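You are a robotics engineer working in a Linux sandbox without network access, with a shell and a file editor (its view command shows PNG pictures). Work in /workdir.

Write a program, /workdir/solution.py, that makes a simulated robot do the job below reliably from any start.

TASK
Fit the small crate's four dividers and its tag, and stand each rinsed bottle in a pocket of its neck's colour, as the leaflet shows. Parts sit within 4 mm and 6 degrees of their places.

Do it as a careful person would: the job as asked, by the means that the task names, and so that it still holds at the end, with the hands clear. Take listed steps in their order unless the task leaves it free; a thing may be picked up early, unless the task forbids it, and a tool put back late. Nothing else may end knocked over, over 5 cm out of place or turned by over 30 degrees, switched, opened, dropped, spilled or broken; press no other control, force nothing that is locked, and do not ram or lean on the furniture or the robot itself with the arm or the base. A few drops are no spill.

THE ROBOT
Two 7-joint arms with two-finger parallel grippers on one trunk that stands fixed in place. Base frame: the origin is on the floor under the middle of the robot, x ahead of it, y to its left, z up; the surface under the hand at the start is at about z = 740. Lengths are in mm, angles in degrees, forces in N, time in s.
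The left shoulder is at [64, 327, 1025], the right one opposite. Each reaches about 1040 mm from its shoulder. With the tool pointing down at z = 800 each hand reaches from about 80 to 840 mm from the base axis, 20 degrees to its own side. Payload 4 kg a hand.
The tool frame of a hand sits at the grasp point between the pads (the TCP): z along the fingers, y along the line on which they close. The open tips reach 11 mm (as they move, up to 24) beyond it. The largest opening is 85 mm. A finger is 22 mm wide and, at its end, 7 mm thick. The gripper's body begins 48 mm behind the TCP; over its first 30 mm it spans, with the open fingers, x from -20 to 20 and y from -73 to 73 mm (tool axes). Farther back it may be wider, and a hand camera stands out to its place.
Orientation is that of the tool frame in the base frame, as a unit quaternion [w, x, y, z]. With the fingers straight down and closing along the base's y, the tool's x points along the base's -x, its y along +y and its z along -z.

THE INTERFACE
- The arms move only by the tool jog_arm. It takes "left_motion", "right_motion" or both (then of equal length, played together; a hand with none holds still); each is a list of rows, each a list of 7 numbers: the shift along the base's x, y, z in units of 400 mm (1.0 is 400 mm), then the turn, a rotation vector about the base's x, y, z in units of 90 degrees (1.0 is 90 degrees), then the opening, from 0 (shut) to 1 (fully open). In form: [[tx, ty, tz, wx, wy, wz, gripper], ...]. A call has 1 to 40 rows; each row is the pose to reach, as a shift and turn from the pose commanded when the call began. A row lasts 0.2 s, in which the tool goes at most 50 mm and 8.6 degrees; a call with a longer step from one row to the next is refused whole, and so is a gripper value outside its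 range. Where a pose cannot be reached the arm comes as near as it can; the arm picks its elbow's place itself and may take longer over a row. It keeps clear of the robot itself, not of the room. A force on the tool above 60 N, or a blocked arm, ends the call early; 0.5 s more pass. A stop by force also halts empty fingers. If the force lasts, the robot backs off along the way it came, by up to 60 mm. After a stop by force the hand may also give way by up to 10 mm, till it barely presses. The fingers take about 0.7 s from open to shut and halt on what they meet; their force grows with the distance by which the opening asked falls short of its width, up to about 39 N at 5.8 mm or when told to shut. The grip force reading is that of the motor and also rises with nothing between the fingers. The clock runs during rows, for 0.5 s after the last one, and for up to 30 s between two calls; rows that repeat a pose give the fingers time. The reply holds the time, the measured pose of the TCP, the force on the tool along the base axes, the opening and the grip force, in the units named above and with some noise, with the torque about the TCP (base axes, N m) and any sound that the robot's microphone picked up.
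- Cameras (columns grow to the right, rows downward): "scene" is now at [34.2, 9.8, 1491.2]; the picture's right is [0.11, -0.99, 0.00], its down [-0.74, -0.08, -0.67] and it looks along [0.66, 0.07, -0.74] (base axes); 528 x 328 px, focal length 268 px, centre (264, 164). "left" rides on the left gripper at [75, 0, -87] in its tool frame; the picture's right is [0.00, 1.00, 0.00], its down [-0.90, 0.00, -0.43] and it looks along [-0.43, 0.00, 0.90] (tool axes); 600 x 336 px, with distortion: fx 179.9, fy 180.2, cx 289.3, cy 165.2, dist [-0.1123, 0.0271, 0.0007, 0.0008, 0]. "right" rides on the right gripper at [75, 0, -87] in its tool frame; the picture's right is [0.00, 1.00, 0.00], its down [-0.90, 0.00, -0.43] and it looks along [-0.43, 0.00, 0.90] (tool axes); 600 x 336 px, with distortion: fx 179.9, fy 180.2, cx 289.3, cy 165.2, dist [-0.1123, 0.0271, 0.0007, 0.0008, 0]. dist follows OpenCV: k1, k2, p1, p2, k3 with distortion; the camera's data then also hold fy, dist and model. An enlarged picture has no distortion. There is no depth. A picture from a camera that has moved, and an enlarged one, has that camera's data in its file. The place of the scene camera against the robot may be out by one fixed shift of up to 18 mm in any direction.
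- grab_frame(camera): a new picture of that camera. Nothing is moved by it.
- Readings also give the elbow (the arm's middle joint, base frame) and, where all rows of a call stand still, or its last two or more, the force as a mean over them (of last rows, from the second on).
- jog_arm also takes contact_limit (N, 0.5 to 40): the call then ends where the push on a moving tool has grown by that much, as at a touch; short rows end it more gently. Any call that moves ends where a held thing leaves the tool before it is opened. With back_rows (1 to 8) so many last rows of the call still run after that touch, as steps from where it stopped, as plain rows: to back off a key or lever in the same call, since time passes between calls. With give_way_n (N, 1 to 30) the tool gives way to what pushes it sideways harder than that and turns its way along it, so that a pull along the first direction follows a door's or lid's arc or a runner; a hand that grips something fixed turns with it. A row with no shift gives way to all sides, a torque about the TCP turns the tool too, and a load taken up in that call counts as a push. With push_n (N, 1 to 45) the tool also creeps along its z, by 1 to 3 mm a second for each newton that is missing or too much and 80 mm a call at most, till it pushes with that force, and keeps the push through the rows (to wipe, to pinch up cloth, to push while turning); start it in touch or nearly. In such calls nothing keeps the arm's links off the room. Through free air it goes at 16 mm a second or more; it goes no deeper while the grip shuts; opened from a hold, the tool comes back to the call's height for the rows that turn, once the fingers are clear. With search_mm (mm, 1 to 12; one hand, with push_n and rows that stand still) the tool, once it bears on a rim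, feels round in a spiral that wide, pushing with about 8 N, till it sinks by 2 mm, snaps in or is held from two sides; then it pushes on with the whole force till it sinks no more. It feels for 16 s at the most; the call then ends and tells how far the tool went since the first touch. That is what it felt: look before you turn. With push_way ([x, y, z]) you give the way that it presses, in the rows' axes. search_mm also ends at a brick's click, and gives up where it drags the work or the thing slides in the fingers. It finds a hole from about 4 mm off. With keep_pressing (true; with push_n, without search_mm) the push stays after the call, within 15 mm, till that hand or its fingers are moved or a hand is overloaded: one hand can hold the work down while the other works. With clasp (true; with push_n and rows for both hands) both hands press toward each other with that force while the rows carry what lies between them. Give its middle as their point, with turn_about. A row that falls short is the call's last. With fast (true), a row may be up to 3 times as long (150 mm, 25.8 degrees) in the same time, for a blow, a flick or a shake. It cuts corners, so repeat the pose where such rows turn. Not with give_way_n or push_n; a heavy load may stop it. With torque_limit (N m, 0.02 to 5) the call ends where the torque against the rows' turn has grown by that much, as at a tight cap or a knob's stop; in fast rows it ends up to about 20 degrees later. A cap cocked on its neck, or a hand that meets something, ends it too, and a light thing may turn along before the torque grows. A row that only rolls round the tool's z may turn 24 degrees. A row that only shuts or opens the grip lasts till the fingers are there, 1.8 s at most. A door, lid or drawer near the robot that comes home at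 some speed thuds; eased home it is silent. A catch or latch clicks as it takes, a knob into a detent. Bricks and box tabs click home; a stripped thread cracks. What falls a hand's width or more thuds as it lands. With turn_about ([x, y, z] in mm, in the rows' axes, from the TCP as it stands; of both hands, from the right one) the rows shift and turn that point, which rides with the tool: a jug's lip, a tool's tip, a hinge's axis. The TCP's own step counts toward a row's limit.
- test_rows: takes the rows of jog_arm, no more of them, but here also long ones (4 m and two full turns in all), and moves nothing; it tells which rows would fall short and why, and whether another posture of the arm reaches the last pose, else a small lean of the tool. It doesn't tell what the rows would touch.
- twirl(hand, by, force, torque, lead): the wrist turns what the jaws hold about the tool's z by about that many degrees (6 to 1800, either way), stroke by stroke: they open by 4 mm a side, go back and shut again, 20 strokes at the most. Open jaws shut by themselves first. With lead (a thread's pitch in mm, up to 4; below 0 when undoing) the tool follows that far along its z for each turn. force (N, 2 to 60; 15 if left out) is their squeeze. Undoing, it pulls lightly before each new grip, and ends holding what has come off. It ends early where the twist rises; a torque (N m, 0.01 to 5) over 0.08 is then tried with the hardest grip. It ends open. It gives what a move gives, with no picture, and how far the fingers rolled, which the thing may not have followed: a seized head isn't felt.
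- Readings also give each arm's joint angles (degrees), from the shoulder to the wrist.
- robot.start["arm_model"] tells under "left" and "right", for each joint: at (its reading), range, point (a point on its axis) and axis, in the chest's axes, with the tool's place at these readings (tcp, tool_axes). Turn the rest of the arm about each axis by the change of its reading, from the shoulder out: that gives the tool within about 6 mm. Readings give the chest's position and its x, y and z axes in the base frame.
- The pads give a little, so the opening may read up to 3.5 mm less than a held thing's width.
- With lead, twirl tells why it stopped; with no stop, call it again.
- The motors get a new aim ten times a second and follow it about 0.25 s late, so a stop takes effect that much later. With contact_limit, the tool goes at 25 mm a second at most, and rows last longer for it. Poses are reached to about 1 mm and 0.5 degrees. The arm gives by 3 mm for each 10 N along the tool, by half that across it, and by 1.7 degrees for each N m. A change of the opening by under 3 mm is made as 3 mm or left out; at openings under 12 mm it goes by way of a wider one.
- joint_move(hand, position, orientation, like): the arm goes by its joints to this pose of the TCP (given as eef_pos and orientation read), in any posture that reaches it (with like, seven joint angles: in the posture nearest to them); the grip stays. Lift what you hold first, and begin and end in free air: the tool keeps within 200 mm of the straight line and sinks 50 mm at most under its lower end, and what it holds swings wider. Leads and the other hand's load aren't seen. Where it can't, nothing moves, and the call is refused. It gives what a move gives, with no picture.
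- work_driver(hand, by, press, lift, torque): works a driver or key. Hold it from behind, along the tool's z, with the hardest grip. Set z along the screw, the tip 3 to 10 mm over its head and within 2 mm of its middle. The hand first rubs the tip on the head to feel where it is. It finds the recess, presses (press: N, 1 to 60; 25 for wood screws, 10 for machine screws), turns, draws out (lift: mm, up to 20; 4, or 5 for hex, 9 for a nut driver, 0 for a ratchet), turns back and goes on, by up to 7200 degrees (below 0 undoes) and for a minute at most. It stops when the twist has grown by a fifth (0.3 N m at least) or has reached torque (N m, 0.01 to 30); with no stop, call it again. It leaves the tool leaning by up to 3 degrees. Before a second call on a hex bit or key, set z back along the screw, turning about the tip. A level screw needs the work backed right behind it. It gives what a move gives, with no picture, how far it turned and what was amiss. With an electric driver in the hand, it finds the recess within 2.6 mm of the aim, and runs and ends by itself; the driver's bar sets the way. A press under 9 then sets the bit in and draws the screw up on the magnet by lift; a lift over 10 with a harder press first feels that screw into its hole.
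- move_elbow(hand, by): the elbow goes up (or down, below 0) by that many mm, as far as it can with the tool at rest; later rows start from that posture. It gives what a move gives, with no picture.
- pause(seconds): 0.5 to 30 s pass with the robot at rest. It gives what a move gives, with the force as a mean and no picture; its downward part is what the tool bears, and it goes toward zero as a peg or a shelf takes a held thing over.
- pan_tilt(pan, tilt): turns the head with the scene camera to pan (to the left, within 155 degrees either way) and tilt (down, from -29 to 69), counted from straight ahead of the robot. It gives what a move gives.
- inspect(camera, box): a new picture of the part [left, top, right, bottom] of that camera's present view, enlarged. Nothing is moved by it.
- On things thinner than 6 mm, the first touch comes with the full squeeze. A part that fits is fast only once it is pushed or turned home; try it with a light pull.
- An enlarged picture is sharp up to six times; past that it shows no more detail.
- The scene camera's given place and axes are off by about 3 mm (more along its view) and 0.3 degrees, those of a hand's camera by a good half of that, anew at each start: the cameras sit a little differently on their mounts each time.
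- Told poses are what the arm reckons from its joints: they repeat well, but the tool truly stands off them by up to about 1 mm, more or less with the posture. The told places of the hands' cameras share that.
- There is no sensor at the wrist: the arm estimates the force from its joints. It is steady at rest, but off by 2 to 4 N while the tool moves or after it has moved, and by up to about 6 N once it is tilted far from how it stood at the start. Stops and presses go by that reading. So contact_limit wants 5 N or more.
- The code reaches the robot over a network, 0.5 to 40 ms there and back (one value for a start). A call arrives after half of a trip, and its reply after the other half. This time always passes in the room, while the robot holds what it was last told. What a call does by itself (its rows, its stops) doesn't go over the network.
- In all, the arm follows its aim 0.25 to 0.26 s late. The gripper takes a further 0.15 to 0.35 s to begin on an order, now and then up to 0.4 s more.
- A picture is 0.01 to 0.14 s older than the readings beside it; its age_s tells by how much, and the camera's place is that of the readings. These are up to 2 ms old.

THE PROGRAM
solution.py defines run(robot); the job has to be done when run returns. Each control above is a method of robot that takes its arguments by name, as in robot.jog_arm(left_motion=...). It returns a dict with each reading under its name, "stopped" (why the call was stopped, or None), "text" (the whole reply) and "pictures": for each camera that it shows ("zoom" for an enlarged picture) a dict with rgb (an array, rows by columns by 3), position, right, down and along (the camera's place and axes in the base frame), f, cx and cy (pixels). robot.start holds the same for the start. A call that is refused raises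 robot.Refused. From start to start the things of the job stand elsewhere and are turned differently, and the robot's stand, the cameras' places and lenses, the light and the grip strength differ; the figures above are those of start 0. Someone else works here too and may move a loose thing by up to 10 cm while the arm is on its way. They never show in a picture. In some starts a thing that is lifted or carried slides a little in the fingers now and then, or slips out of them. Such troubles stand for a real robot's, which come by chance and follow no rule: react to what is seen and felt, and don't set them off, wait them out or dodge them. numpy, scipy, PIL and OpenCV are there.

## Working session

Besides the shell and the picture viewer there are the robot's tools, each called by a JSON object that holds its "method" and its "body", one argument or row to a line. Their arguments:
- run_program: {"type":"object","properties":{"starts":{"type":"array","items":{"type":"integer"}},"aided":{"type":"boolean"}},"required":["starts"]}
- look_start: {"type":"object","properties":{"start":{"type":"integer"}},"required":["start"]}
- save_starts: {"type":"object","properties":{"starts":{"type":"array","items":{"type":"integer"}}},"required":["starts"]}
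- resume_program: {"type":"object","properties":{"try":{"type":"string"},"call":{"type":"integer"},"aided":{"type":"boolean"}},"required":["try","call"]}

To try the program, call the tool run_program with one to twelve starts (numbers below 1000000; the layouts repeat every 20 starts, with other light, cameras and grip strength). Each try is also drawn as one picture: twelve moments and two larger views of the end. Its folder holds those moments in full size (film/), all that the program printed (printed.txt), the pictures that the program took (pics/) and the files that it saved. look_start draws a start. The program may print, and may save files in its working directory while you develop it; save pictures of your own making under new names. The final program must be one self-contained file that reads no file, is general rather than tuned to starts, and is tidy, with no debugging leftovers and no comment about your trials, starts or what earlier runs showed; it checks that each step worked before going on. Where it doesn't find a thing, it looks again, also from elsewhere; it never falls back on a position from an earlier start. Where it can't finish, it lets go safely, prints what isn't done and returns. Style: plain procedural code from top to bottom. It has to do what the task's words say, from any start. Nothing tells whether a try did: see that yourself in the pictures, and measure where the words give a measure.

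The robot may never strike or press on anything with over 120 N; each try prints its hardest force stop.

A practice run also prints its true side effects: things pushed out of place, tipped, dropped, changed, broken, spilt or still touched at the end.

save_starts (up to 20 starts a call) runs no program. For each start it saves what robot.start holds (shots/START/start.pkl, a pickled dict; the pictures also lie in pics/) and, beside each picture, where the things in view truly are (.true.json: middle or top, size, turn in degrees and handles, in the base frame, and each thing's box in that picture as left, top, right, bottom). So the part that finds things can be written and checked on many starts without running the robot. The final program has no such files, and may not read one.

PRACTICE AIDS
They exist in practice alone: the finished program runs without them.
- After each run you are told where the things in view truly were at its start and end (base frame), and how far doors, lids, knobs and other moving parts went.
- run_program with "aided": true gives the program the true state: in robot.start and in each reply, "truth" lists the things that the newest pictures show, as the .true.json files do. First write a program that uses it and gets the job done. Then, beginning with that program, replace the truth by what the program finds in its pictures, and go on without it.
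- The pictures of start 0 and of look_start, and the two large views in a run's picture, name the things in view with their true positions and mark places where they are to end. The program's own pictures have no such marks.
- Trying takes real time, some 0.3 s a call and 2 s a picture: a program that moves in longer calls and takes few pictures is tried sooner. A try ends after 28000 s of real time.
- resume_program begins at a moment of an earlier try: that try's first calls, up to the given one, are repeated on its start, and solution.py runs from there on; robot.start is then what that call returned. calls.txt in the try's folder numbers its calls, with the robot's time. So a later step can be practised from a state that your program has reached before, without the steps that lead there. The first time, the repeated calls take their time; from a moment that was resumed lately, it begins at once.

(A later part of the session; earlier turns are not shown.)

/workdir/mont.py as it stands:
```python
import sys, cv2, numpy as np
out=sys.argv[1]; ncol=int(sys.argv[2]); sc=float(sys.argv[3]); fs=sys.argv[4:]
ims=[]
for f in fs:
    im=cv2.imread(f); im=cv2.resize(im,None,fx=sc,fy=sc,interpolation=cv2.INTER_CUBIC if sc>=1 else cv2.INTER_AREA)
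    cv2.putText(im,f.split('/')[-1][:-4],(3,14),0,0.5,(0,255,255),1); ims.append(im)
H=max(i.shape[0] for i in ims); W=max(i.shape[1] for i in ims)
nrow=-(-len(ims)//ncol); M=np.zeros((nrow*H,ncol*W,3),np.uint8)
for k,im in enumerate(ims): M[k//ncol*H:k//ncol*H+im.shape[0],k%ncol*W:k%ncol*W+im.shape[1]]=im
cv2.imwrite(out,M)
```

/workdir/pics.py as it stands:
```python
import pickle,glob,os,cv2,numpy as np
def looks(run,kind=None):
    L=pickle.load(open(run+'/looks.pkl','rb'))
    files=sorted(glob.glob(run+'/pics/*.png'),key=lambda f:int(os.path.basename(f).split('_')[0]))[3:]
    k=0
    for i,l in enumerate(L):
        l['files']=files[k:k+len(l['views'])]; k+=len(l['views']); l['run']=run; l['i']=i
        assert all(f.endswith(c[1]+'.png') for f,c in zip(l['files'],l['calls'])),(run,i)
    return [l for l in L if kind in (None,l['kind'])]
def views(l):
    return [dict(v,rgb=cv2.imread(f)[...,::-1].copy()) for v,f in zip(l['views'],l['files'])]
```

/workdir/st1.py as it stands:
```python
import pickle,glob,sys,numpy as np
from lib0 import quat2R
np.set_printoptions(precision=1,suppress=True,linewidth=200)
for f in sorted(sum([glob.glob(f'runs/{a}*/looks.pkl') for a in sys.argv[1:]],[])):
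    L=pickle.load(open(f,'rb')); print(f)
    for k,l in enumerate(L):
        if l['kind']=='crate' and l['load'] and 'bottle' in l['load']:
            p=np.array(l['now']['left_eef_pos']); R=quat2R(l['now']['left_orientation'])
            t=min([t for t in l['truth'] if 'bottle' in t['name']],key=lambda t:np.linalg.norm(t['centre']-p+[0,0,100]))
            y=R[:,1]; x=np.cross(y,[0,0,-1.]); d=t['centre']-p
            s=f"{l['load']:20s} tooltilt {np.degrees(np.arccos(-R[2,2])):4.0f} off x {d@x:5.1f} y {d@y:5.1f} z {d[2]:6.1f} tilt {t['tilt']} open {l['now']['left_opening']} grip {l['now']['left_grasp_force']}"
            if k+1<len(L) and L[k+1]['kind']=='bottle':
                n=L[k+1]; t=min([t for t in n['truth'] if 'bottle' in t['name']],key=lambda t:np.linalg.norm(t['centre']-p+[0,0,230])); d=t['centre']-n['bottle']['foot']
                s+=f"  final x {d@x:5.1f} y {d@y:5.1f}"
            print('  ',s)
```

View /workdir/start0/pics/000_scene.png

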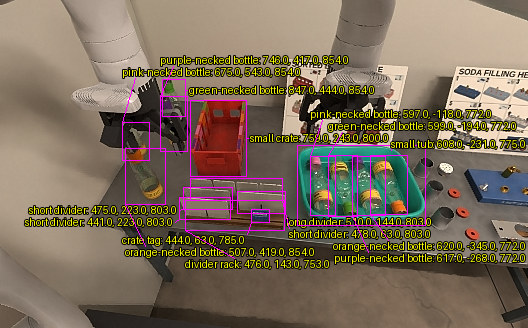

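```bash
cd /workdir && export OMP_NUM_THREADS=1 && python3 -c "
from pics import *
for r in ('runs/008_start7','runs/008_start1'):
    L=looks(r)
    for l in L: print(l['i'],l['kind'],l.get('hand'),l.get('load'),[os.path.basename(f) for f in l['files']][:3], [v['f'] for v in l['views']][:3]) if r.endswith('7') else None
    l=L[0]
    for v in views(l): print({k:(x.shape if k=='rgb' else x) for k,x in v.items()})
"
```

```text
0 survey None None ['007_scene.png', '008_zoom.png', '009_zoom.png'] [241.4, 535.4, 675.1]
1 plate left None ['027_left.png', '028_zoom.png', '029_zoom.png'] [179.9, 404.8, 692.0]
2 crate left the long divider ['044_left.png', '045_zoom.png'] [179.9, 227.1]
3 crate left None ['063_left.png', '064_zoom.png'] [179.9, 225.9]
4 plate left None ['071_left.png', '072_zoom.png', '073_zoom.png'] [179.9, 665.7, 692.9]
5 crate left a short divider ['089_left.png', '090_zoom.png'] [179.9, 353.0]
6 crate left None ['107_left.png', '108_zoom.png'] [179.9, 351.0]
7 plate left None ['116_left.png', '117_zoom.png', '118_zoom.png'] [179.9, 666.5, 692.9]
8 crate left a short divider ['133_left.png', '134_zoom.png'] [179.9, 358.6]
9 crate left None ['150_left.png', '151_zoom.png'] [179.9, 357.0]
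10 plate left None ['158_left.png', '159_zoom.png', '160_zoom.png'] [179.9, 692.9, 665.7]
11 crate left a short divider ['173_left.png', '174_zoom.png'] [179.9, 397.6]
12 crate left None ['190_left.png', '191_zoom.png'] [179.9, 396.2]
13 bottle left None ['197_left.png', '198_zoom.png'] [179.9, 692.0]
14 crate left the green bottle ['209_left.png', '210_zoom.png'] [179.9, 357.3]
15 bottle left None ['221_left.png', '222_zoom.png'] [179.9, 687.8]
16 bottle right None ['229_right.png', '230_zoom.png'] [179.9, 263.7]
17 bottle left None ['245_left.png', '246_zoom.png'] [179.9, 692.0]
18 crate left the green bottle ['256_left.png', '257_zoom.png'] [179.9, 344.5]
19 bottle left None ['267_left.png', '268_zoom.png'] [179.9, 691.1]
20 bottle left None ['276_left.png', '277_zoom.png'] [179.9, 688.6]
21 crate left the orange bottle ['287_left.png', '288_zoom.png'] [179.9, 274.0]
22 bottle left None ['298_left.png', '299_zoom.png'] [179.9, 692.9]
23 bottle right None ['307_right.png', '308_zoom.png'] [179.9, 317.6]
24 bottle left None ['324_left.png', '325_zoom.png'] [179.9, 689.4]
25 crate left the orange bottle ['337_left.png', '338_zoom.png'] [179.9, 286.5]
26 bottle left None ['347_left.png', '348_zoom.png'] [179.9, 692.0]
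27 bottle left None ['355_left.png', '356_zoom.png'] [179.9, 675.3]
28 crate left the pink bottle ['370_left.png', '371_zoom.png'] [179.9, 306.9]
29 bottle left None ['380_left.png', '381_zoom.png'] [179.9, 692.9]
30 bottle right None ['389_right.png', '390_zoom.png'] [179.9, 263.7]
31 bottle left None ['403_left.png', '404_zoom.png'] [179.9, 693.7]
32 crate left the pink bottle ['415_left.png', '416_zoom.png'] [179.9, 314.5]
33 bottle left None ['426_left.png', '427_zoom.png'] [179.9, 692.9]
34 bottle left None ['435_left.png', '436_zoom.png'] [179.9, 692.9]
35 crate left the purple bottle ['449_left.png', '450_zoom.png'] [179.9, 432.6]
36 bottle left None ['459_left.png', '460_zoom.png'] [179.9, 669.7]
37 bottle right None ['466_right.png', '467_zoom.png'] [179.9, 263.7]
38 bottle left None ['483_left.png', '484_zoom.png'] [179.9, 693.7]
39 crate left the purple bottle ['495_left.png', '496_zoom.png'] [179.9, 322.7]
40 bottle left None ['505_left.png', '506_zoom.png'] [179.9, 692.0]
41 tag right None ['516_right.png', '517_zoom.png'] [179.9, 690.2]
42 crate right the tag ['530_right.png', '531_zoom.png'] [179.9, 428.0]
43 survey None None ['543_scene.png', '544_zoom.png', '545_zoom.png'] [241.4, 535.4, 675.1]
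44 tag right None ['561_right.png', '562_zoom.png'] [179.9, 690.2]
45 crate right the tag ['573_right.png', '574_zoom.png'] [179.9, 427.0]
46 survey None None ['591_scene.png', '592_zoom.png', '593_zoom.png'] [241.4, 535.6, 675.5]
{'position': array([  26.3,   38.2, 1491.1]), 'right': array([ 0.4211, -0.907 ,  0.    ]), 'down': array([-0.675 , -0.3134, -0.668 ]), 'along': array([ 0.6059,  0.2813, -0.7442]), 'f': 241.4, 'cx': 264.0, 'cy': 164.0, 'age_s': 0.115, 'rgb': (328, 528, 3)}
{'position': array([  26.3,   38.2, 1491.1]), 'right': array([ 0.4211, -0.907 ,  0.    ]), 'down': array([-0.675 , -0.3134, -0.668 ]), 'along': array([ 0.6059,  0.2813, -0.7442]), 'f': 535.4, 'cx': 402.4, 'cy': 128.6, 'age_s': 0.102, 'rgb': (328, 528, 3)}
{'position': array([  26.3,   38.2, 1491.1]), 'right': array([ 0.4211, -0.907 ,  0.    ]), 'down': array([-0.675 , -0.3134, -0.668 ]), 'along': array([ 0.6059,  0.2813, -0.7442]), 'f': 675.1, 'cx': 299.7, 'cy': 265.4, 'age_s': 0.132, 'rgb': (328, 528, 3)}
{'position': array([  33.9,   12.6, 1491.1]), 'right': array([ 0.1391, -0.9903,  0.    ]), 'down': array([-0.7369, -0.1035, -0.668 ]), 'along': array([ 0.6615,  0.0929, -0.7442]), 'f': 241.4, 'cx': 264.0, 'cy': 164.0, 'age_s': 0.102, 'rgb': (328, 528, 3)}
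{'position': array([  33.9,   12.6, 1491.1]), 'right': array([ 0.1391, -0.9903,  0.    ]), 'down': array([-0.7369, -0.1035, -0.668 ]), 'along': array([ 0.6615,  0.0929, -0.7442]), 'f': 937.9, 'cx': 266.1, 'cy': 40.5, 'age_s': 0.132, 'rgb': (328, 528, 3)}
{'position': array([  33.9,   12.6, 1491.1]), 'right': array([ 0.1391, -0.9903,  0.    ]), 'down': array([-0.7369, -0.1035, -0.668 ]), 'along': array([ 0.6615,  0.0929, -0.7442]), 'f': 907.9, 'cx': 296.7, 'cy': -178.2, 'age_s': 0.129, 'rgb': (328, 528, 3)}
{'position': array([  28.1,  -34.1, 1491.1]), 'right': array([-0.3755, -0.9268,  0.    ]), 'down': array([-0.6897,  0.2794, -0.668 ]), 'along': array([ 0.6191, -0.2508, -0.7442]), 'f': 241.4, 'cx': 264.0, 'cy': 164.0, 'age_s': 0.126, 'rgb': (328, 528, 3)}
{'position': array([  28.1,  -34.1, 1491.1]), 'right': array([-0.3755, -0.9268,  0.    ]), 'down': array([-0.6897,  0.2794, -0.668 ]), 'along': array([ 0.6191, -0.2508, -0.7442]), 'f': 607.7, 'cx': 185.1, 'cy': 51.4, 'age_s': 0.112, 'rgb': (328, 528, 3)}
{'position': array([  28.1,  -34.1, 1491.1]), 'right': array([-0.3755, -0.9268,  0.    ]), 'down': array([-0.6897,  0.2794, -0.668 ]), 'along': array([ 0.6191, -0.2508, -0.7442]), 'f': 965.7, 'cx': 343.2, 'cy': 341.2, 'age_s': 0.109, 'rgb': (328, 528, 3)}
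{'position': array([ 469.2,  329.3, 1361.7]), 'right': array([-0.0042, -1.    ,  0.0014]), 'down': array([-1.    ,  0.0042, -0.0063]), 'along': array([ 0.0063, -0.0014, -1.    ]), 'f': 179.9, 'cx': 289.3, 'cy': 165.2, 'fy': 180.2, 'dist': array([-0.1123,  0.0271,  0.0007,  0.0008,  0.    ]), 'model': 'radial', 'age_s': 0.099, 'rgb': (336, 600, 3)}
{'position': array([ 468.2, -327.8, 1362.3]), 'right': array([ 0.0053, -1.    ,  0.0022]), 'down': array([-1.    , -0.0053, -0.01  ]), 'along': array([ 0.01  , -0.0022, -1.    ]), 'f': 179.9, 'cx': 289.3, 'cy': 165.2, 'fy': 180.2, 'dist': array([-0.1123,  0.0271,  0.0007,  0.0008,  0.    ]), 'model': 'radial', 'age_s': 0.104, 'rgb': (336, 600, 3)}
{'position': array([  26.5,   38.3, 1491.4]), 'right': array([ 0.4213, -0.9069,  0.    ]), 'down': array([-0.6732, -0.3127, -0.6701]), 'along': array([ 0.6077,  0.2823, -0.7423]), 'f': 243.4, 'cx': 264.0, 'cy': 164.0, 'age_s': 0.016, 'rgb': (328, 528, 3)}
{'position': array([  26.5,   38.3, 1491.4]), 'right': array([ 0.4213, -0.9069,  0.    ]), 'down': array([-0.6732, -0.3127, -0.6701]), 'along': array([ 0.6077,  0.2823, -0.7423]), 'f': 535.2, 'cx': 402.2, 'cy': 126.7, 'age_s': 0.046, 'rgb': (328, 528, 3)}
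{'position': array([  26.5,   38.3, 1491.4]), 'right': array([ 0.4213, -0.9069,  0.    ]), 'down': array([-0.6732, -0.3127, -0.6701]), 'along': array([ 0.6077,  0.2823, -0.7423]), 'f': 675.3, 'cx': 299.5, 'cy': 263.1, 'age_s': 0.032, 'rgb': (328, 528, 3)}
{'position': array([  34.1,   12.6, 1491.4]), 'right': array([ 0.1385, -0.9904,  0.    ]), 'down': array([-0.7351, -0.1028, -0.6701]), 'along': array([ 0.6636,  0.0928, -0.7423]), 'f': 243.4, 'cx': 264.0, 'cy': 164.0, 'age_s': 0.048, 'rgb': (328, 528, 3)}
{'position': array([  34.1,   12.6, 1491.4]), 'right': array([ 0.1385, -0.9904,  0.    ]), 'down': array([-0.7351, -0.1028, -0.6701]), 'along': array([ 0.6636,  0.0928, -0.7423]), 'f': 795.8, 'cx': 319.3, 'cy': 160.6, 'age_s': 0.035, 'rgb': (328, 528, 3)}
{'position': array([  34.1,   12.6, 1491.4]), 'right': array([ 0.1385, -0.9904,  0.    ]), 'down': array([-0.7351, -0.1028, -0.6701]), 'along': array([ 0.6636,  0.0928, -0.7423]), 'f': 973.4, 'cx': 372.0, 'cy': -62.8, 'age_s': 0.031, 'rgb': (328, 528, 3)}
{'position': array([  28.4,  -33.9, 1491.4]), 'right': array([-0.3734, -0.9277,  0.    ]), 'down': array([-0.6886,  0.2772, -0.6701]), 'along': array([ 0.6216, -0.2502, -0.7423]), 'f': 243.4, 'cx': 264.0, 'cy': 164.0, 'age_s': 0.03, 'rgb': (328, 528, 3)}
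{'position': array([  28.4,  -33.9, 1491.4]), 'right': array([-0.3734, -0.9277,  0.    ]), 'down': array([-0.6886,  0.2772, -0.6701]), 'along': array([ 0.6216, -0.2502, -0.7423]), 'f': 727.6, 'cx': 236.9, 'cy': 84.6, 'age_s': 0.027, 'rgb': (328, 528, 3)}
{'position': array([  28.4,  -33.9, 1491.4]), 'right': array([-0.3734, -0.9277,  0.    ]), 'down': array([-0.6886,  0.2772, -0.6701]), 'along': array([ 0.6216, -0.2502, -0.7423]), 'f': 973.4, 'cx': 418.0, 'cy': 382.8, 'age_s': 0.047, 'rgb': (328, 528, 3)}
{'position': array([ 467.7,  329.3, 1362. ]), 'right': array([-0.0029, -1.    , -0.0019]), 'down': array([-0.9999,  0.0029, -0.0128]), 'along': array([ 0.0128,  0.0019, -0.9999]), 'f': 179.9, 'cx': 289.3, 'cy': 165.2, 'fy': 180.2, 'dist': array([-0.1123,  0.0271,  0.0007,  0.0008,  0.    ]), 'model': 'radial', 'age_s': 0.042, 'rgb': (336, 600, 3)}
{'position': array([ 467.7, -328.8, 1363. ]), 'right': array([ 0.0027, -1.    , -0.0048]), 'down': array([-0.9999, -0.0027, -0.0109]), 'along': array([ 0.0109,  0.0048, -0.9999]), 'f': 179.9, 'cx': 289.3, 'cy': 165.2, 'fy': 180.2, 'dist': array([-0.1123,  0.0271,  0.0007,  0.0008,  0.    ]), 'model': 'radial', 'age_s': 0.031, 'rgb': (336, 600, 3)}
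```

```bash
cd /workdir && export OMP_NUM_THREADS=1 && python3 -c "
from pics import *
import os
for r in ('runs/008_start7','runs/008_start1'):
    l=looks(r)[0]
    os.system('python3 mont.py v/sv_%s.png 3 1 '%r[-1]+' '.join(l['files']))
"
```

```text
(no output)
```

View /workdir/v/sv_7.png

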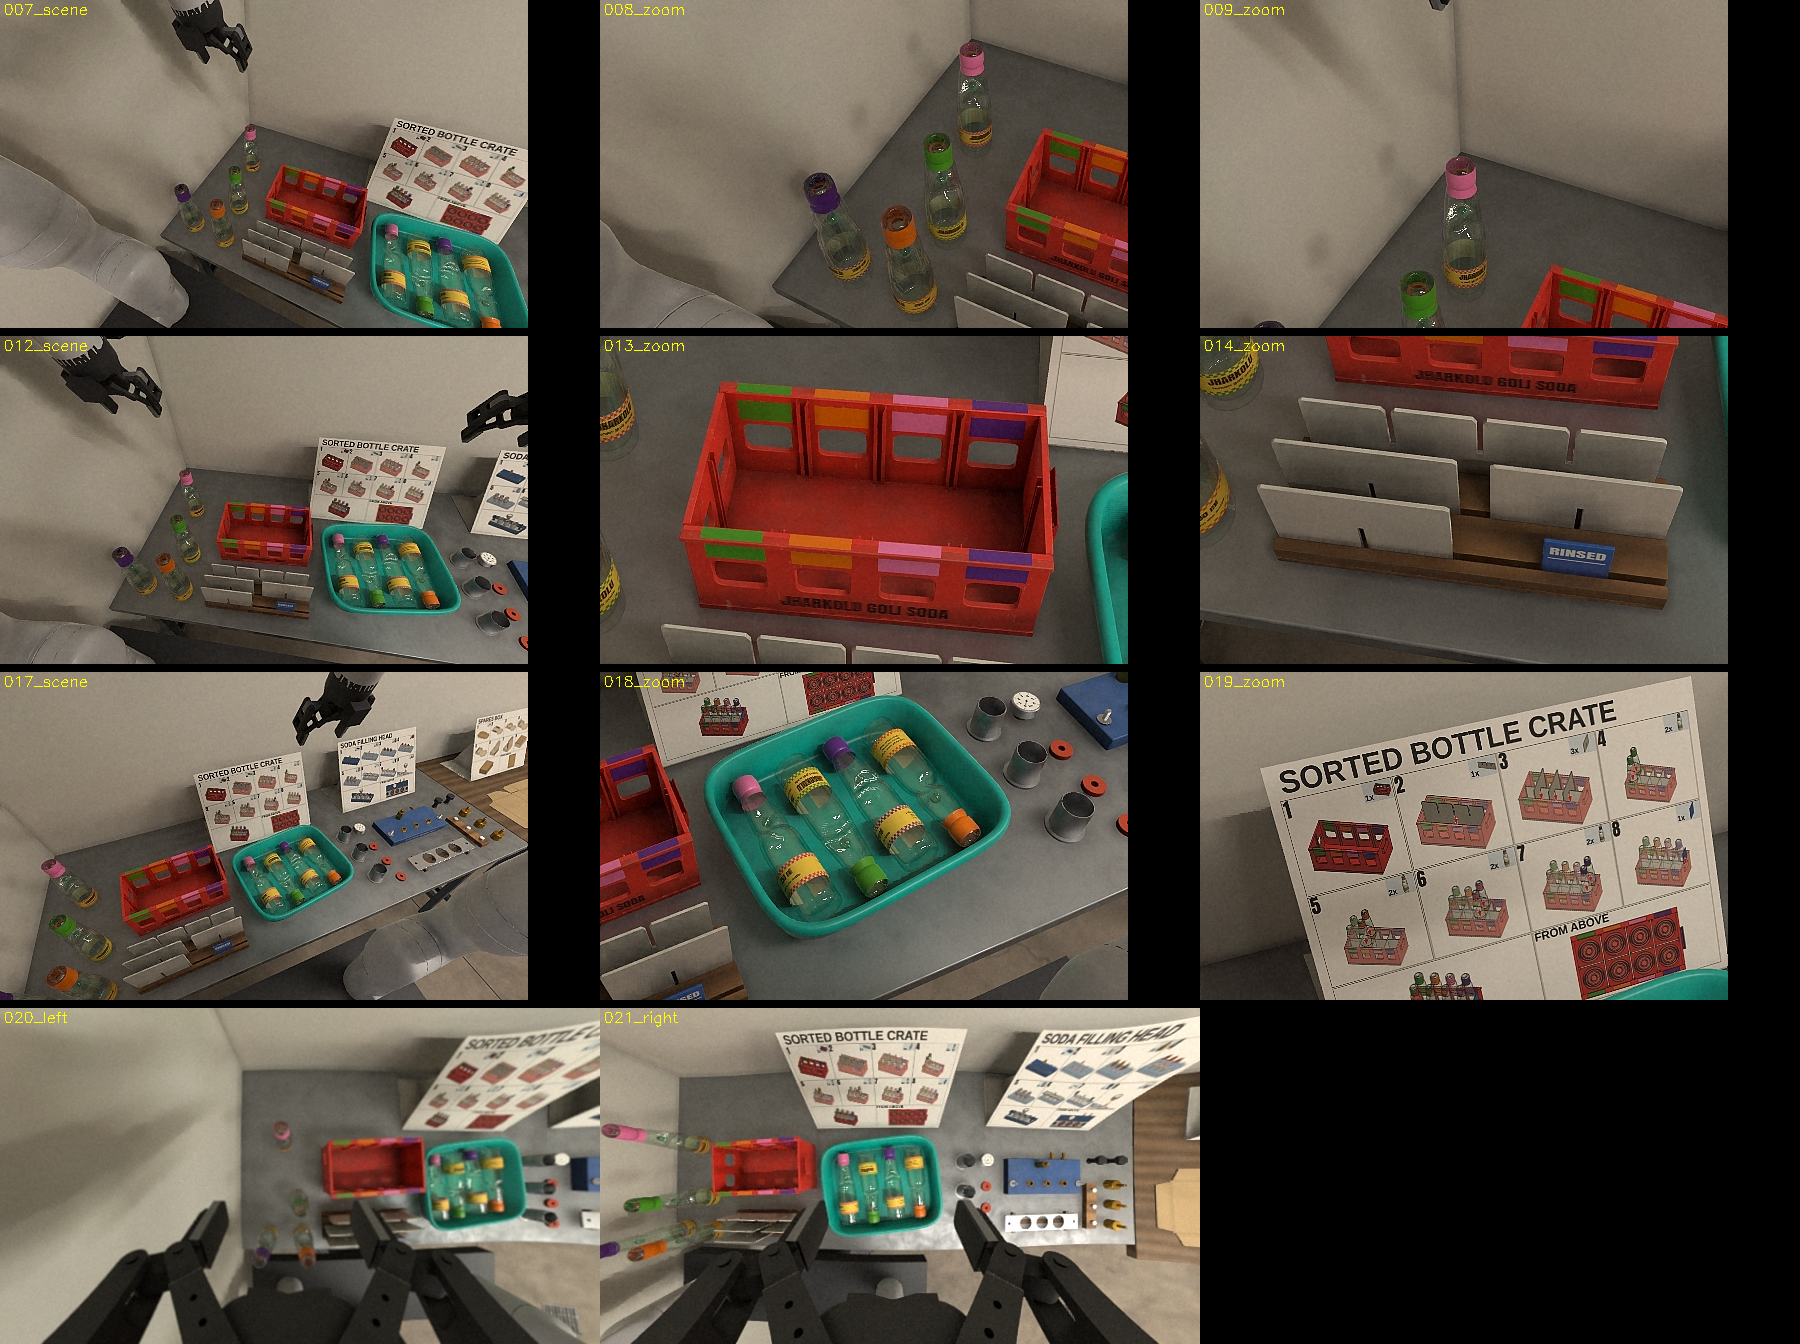

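```bash
cd /workdir && export OMP_NUM_THREADS=1 && python3 -c "
from pics import *
import os
L=looks('runs/008_start7')
os.system('python3 mont.py v/a.png 3 1 '+' '.join(L[1]['files']+L[2]['files']+L[3]['files'][1:]+L[7]['files']+L[8]['files']+L[12]['files'][1:]))
os.system('python3 mont.py v/b.png 3 1 '+' '.join(L[13]['files']+L[14]['files'][1:]+L[15]['files'][1:]+L[16]['files']+L[17]['files']+L[35]['files'][1:]+L[36]['files'][1:]+L[41]['files'][1:]+L[42]['files'][1:]))
"
```

```text
(no output)
```

View /workdir/v/a.png

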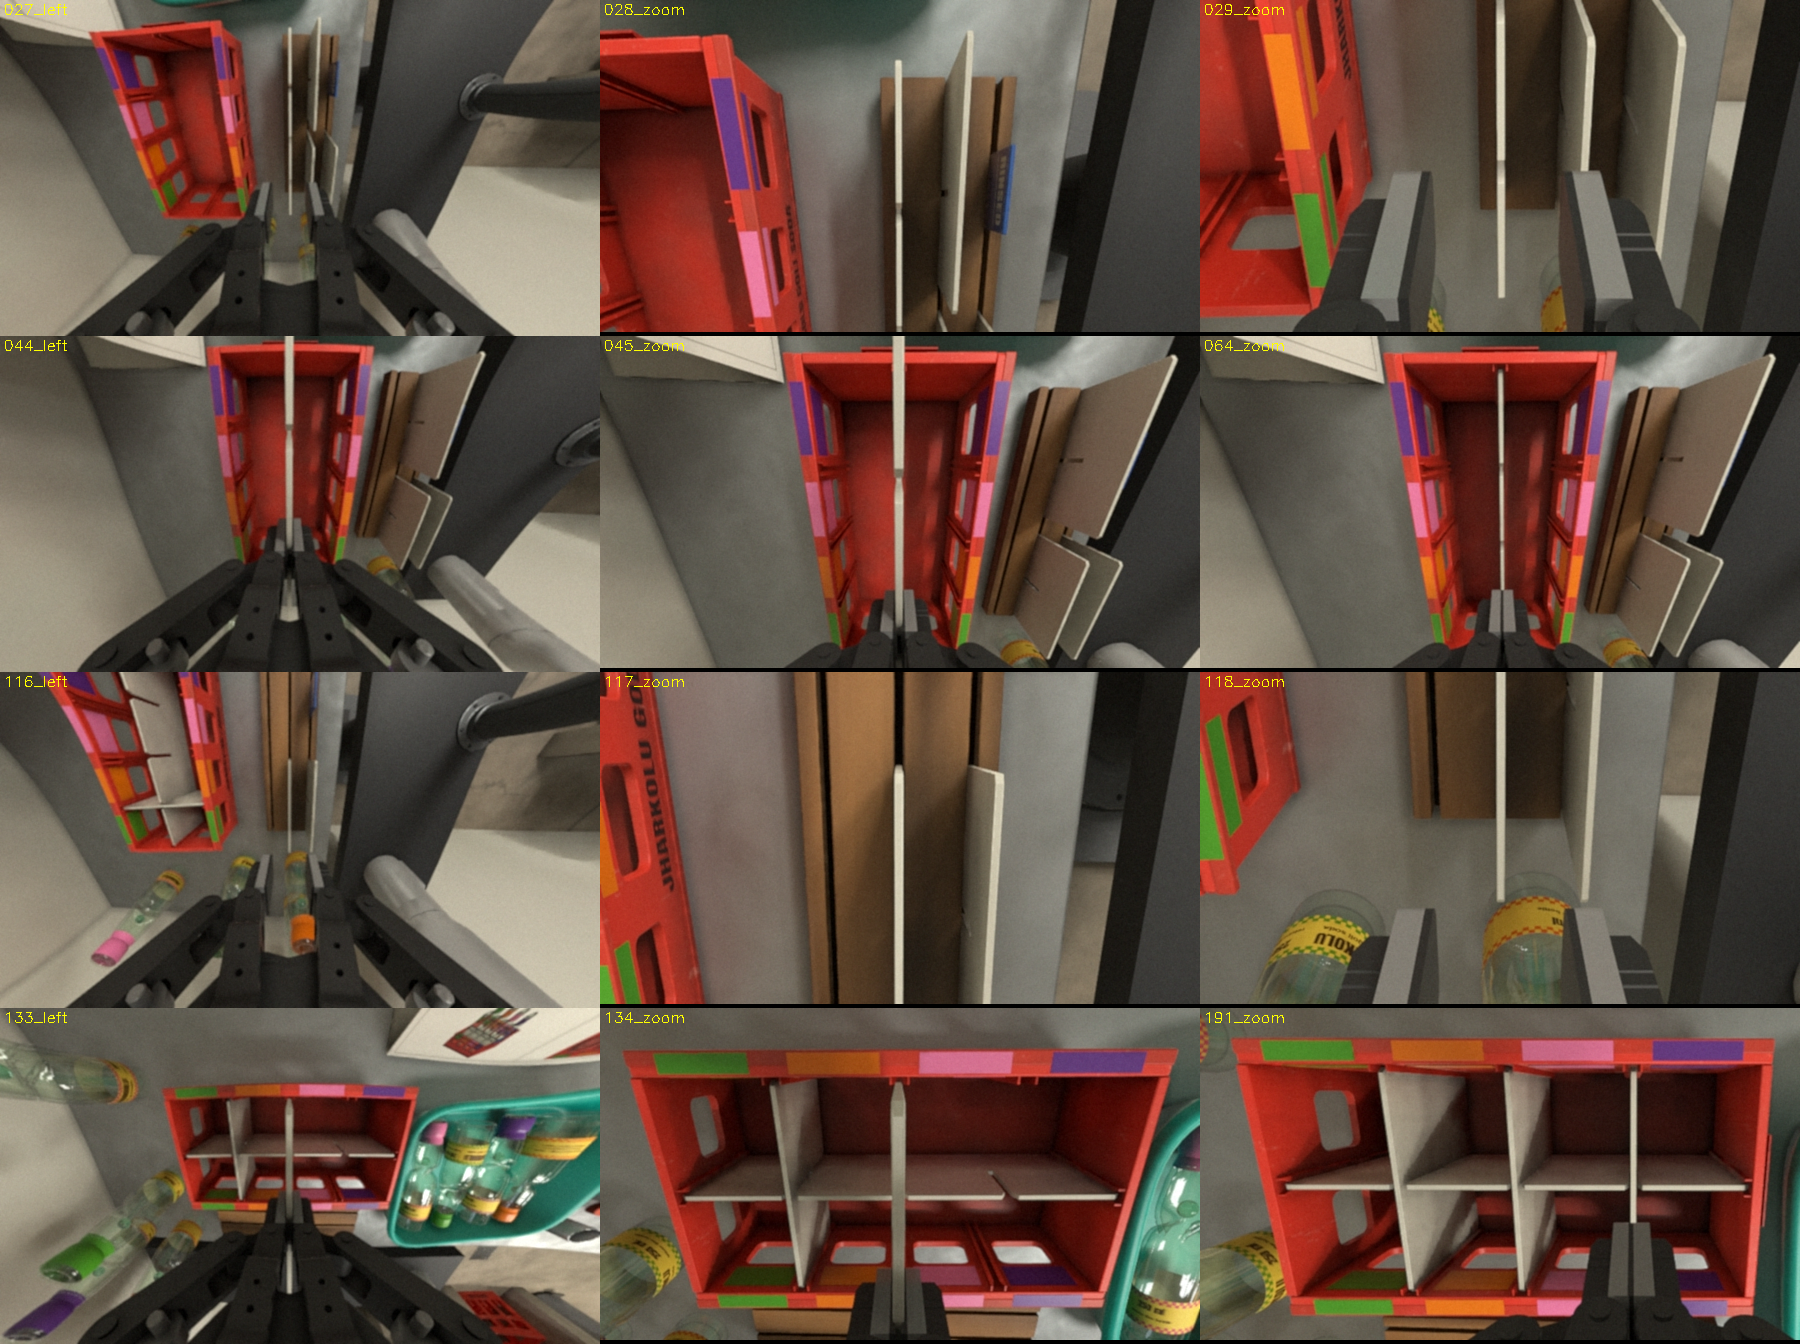

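View /workdir/v/b.png

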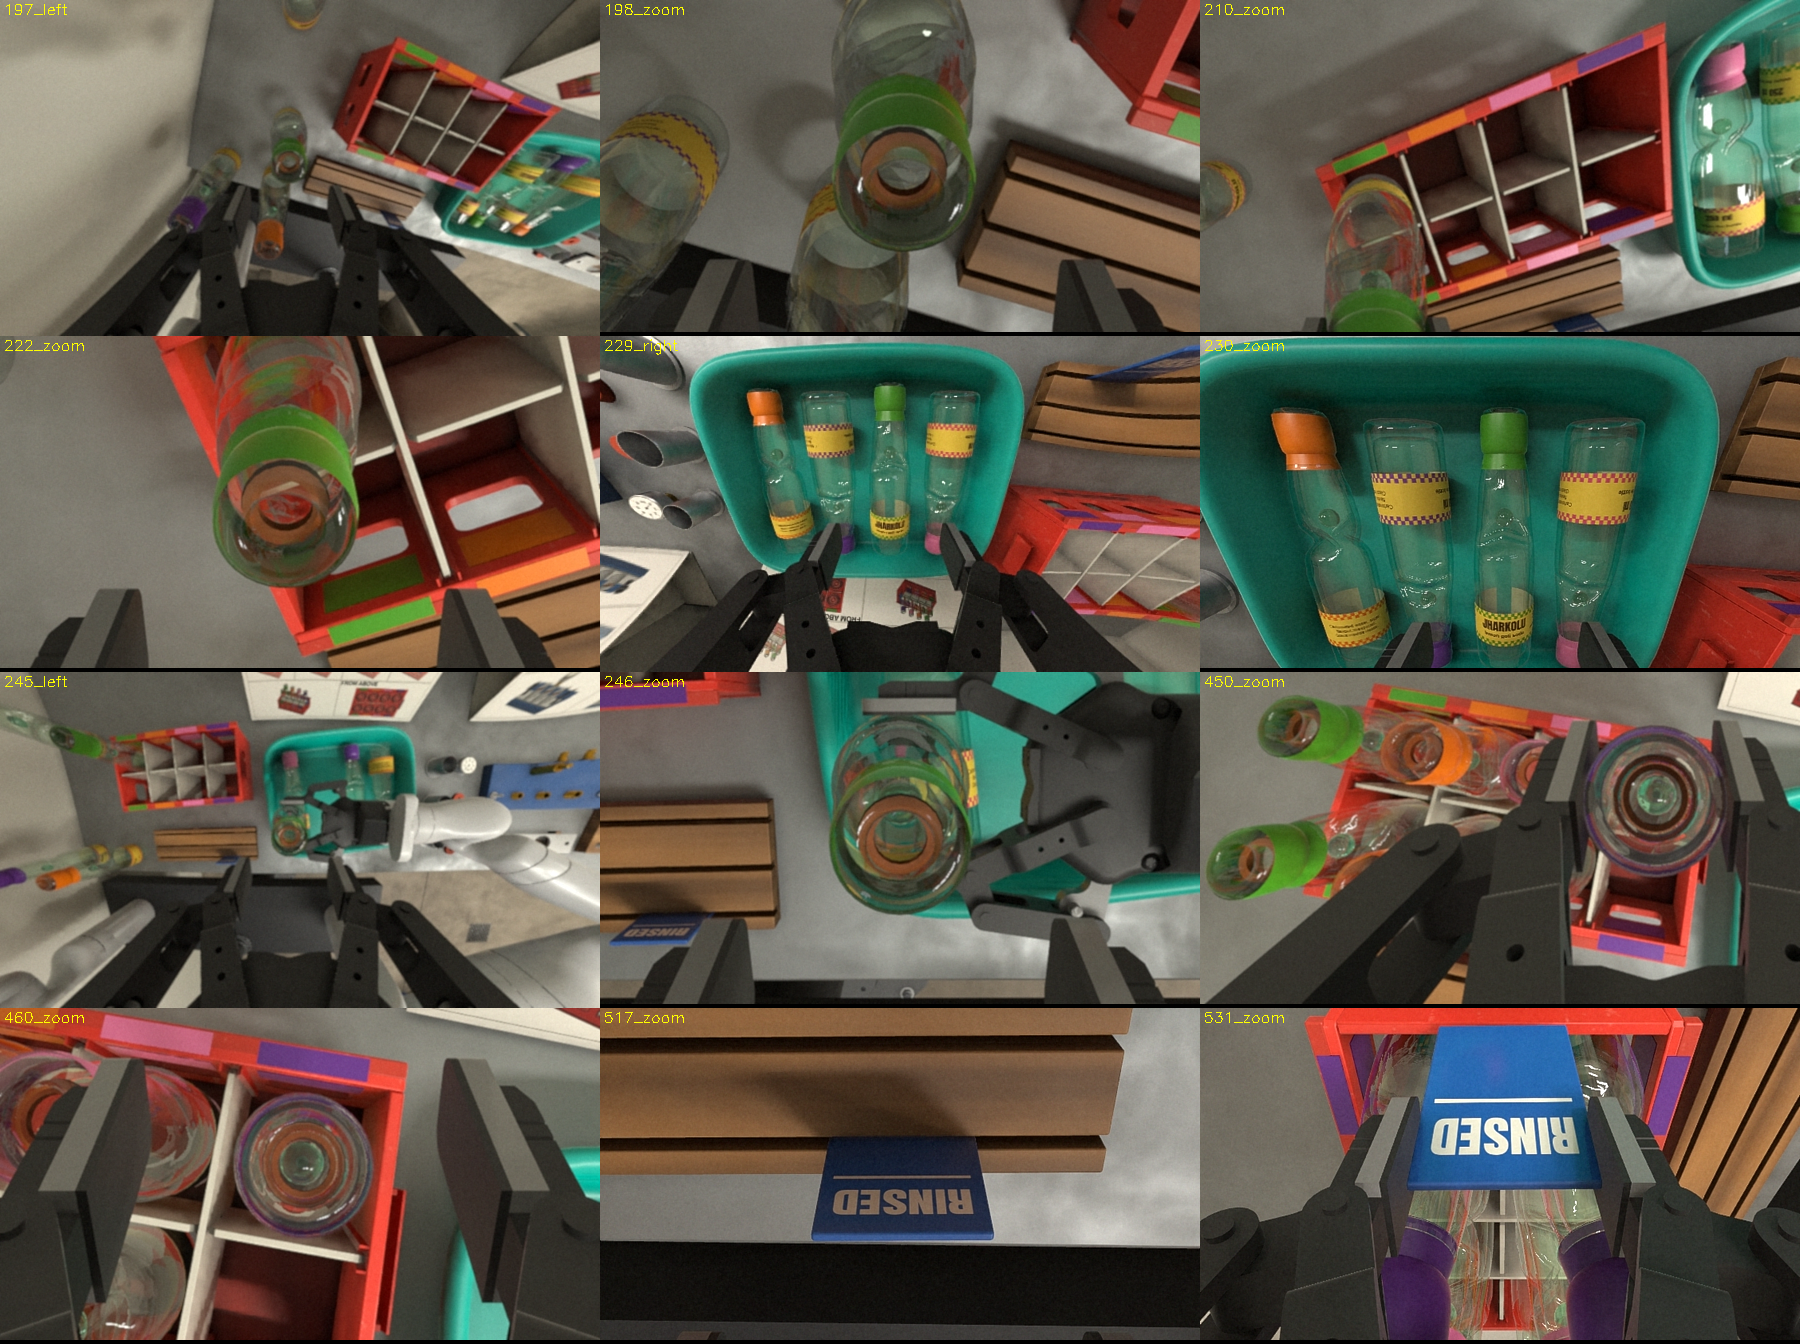

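```bash
cd /workdir && export OMP_NUM_THREADS=1 && python3 st1.py 008; python3 mont.py v/a.png 4 0.85 $(for i in $(seq 0 19); do echo shots/$i/pics/*scene.png; done); ls runs/008_start7; cat shots/3/pics/*scene*.true.json | head -c 1500
```

```text
runs/008_start1/looks.pkl
   the green bottle     tooltilt   27 off x   2.7 y  -0.9 z -100.4 tilt 2 open 35.9 grip 22.5  final x   4.5 y  -1.6
   the green bottle     tooltilt   14 off x  -1.3 y   0.8 z -101.0 tilt 2 open 35.5 grip 23.2  final x  -4.0 y   4.1
   the orange bottle    tooltilt   27 off x   0.8 y   0.2 z -101.6 tilt 0 open 37.2 grip 22.1  final x   2.7 y   1.1
   the orange bottle    tooltilt   14 off x   0.6 y   0.3 z -101.4 tilt 0 open 36.5 grip 22.8  final x   1.5 y  -0.6
   the pink bottle      tooltilt   27 off x   1.4 y   0.0 z -102.0 tilt 2 open 35.9 grip 23.0  final x   0.3 y  -0.7
   the pink bottle      tooltilt   14 off x   0.5 y   0.8 z  -99.8 tilt 1 open 36.5 grip 23.0  final x  -0.1 y  -0.2
   the purple bottle    tooltilt   40 off x   1.5 y  -0.9 z -101.9 tilt 1 open 35.5 grip 23.4  final x   2.8 y  -1.5
   the purple bottle    tooltilt   14 off x  -3.1 y   0.5 z -101.4 tilt 1 open 35.1 grip 22.6  final x  -4.8 y   0.6
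runs/008_start7/looks.pkl
   the green bottle     tooltilt    0 off x   0.9 y  -0.3 z -100.5 tilt 1 open 36.5 grip 42.2  final x   1.7 y  -2.6
   the green bottle     tooltilt   14 off x  -0.2 y  -0.4 z -100.8 tilt 0 open 35.7 grip 42.8  final x  -0.8 y   0.2
   the orange bottle    tooltilt    0 off x   1.4 y   0.1 z -100.9 tilt 1 open 36.1 grip 42.8  final x   1.7 y   0.1
   the orange bottle    tooltilt   14 off x   0.4 y   1.1 z -102.8 tilt 1 open 35.3 grip 39.3  final x  -2.7 y   3.2
   the pink bottle      tooltilt    0 off x   0.6 y   0.0 z -101.3 tilt 0 open 35.3 grip 43.1  final x  -0.1 y  -0.2
   the pink bottle      tooltilt   14 off x  -0.6 y  -0.2 z -101.0 tilt 0 open 36.1 grip 41.8  final x   0.3 y  -0.7
   the purple bottle    tooltilt   40 off x  -0.8 y   1.3 z -101.9 tilt 0 open 35.3 grip 42.6  final x  -1.0 y   1.8
   the purple bottle    tooltilt   14 off x  -0.9 y   0.3 z -100.3 tilt 1 open 36.9 grip 42.5  final x  -0.4 y   2.7
calls.txt
film
film.png
looks.pkl
pics
printed.txt
solution.py
{"time_s": 0.0, "things": [{"name": "small crate", "centre": [778.0, 255.0, 800.0], "size": [297.0, 164.0, 120.0], "yaw": -87.0, "tilt": 0, "foot_top_z": [740.0, 860.0], "box": [193, 120, 261, 162]}, {"name": "long divider", "centre": [567.0, 182.0, 803.0], "size": [274.0, 3.0, 110.0], "yaw": -69.0, "tilt": 0, "foot_top_z": [748.0, 858.0], "box": [200, 160, 268, 181]}, {"name": "short divider", "centre": [507.0, 244.0, 803.0], "size": [136.0, 3.0, 110.0], "yaw": -69.0, "tilt": 0, "foot_top_z": [748.0, 858.0], "box": [197, 173, 234, 187]}, {"name": "short divider", "centre": [564.0, 95.0, 803.0], "size": [136.0, 3.0, 110.0], "yaw": -69.0, "tilt": 0, "foot_top_z": [748.0, 858.0], "box": [239, 166, 273, 187]}, {"name": "short divider", "centre": [475.0, 232.0, 803.0],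 "size": [136.0, 3.0, 110.0], "yaw": -69.0, "tilt": 0, "foot_top_z": [748.0, 858.0], "box": [198, 180, 237, 201]}, {"name": "crate tag", "centre": [532.0, 83.0, 785.0], "size": [50.0, 3.0, 75.0], "yaw": -69.0, "tilt": 0, "foot_top_z": [748.0, 823.0], "box": [252, 180, 265, 191]}, {"name": "green-necked bottle", "centre": [588.0, -172.0, 772.0], "size": [59.0, 56.0, 228.0], "yaw": 98.0, "tilt": 90, "foot_top_z": [744.0, 800.0], "box": [309, 159, 331, 207]}, {"name": "green-necked bottle", "centre": [641.0, 549.0, 854.0], "size": [59.0, 56.0, 228.0], "yaw": 113.0, "tilt": 0, "foot_top_z": [740.0, 968.0], "box": [140, 124, 169, 169]}, {"name": "orange-necked bottle", "centre": [611.0, -322.0, 772.0], "size": [59.0, 56.
```

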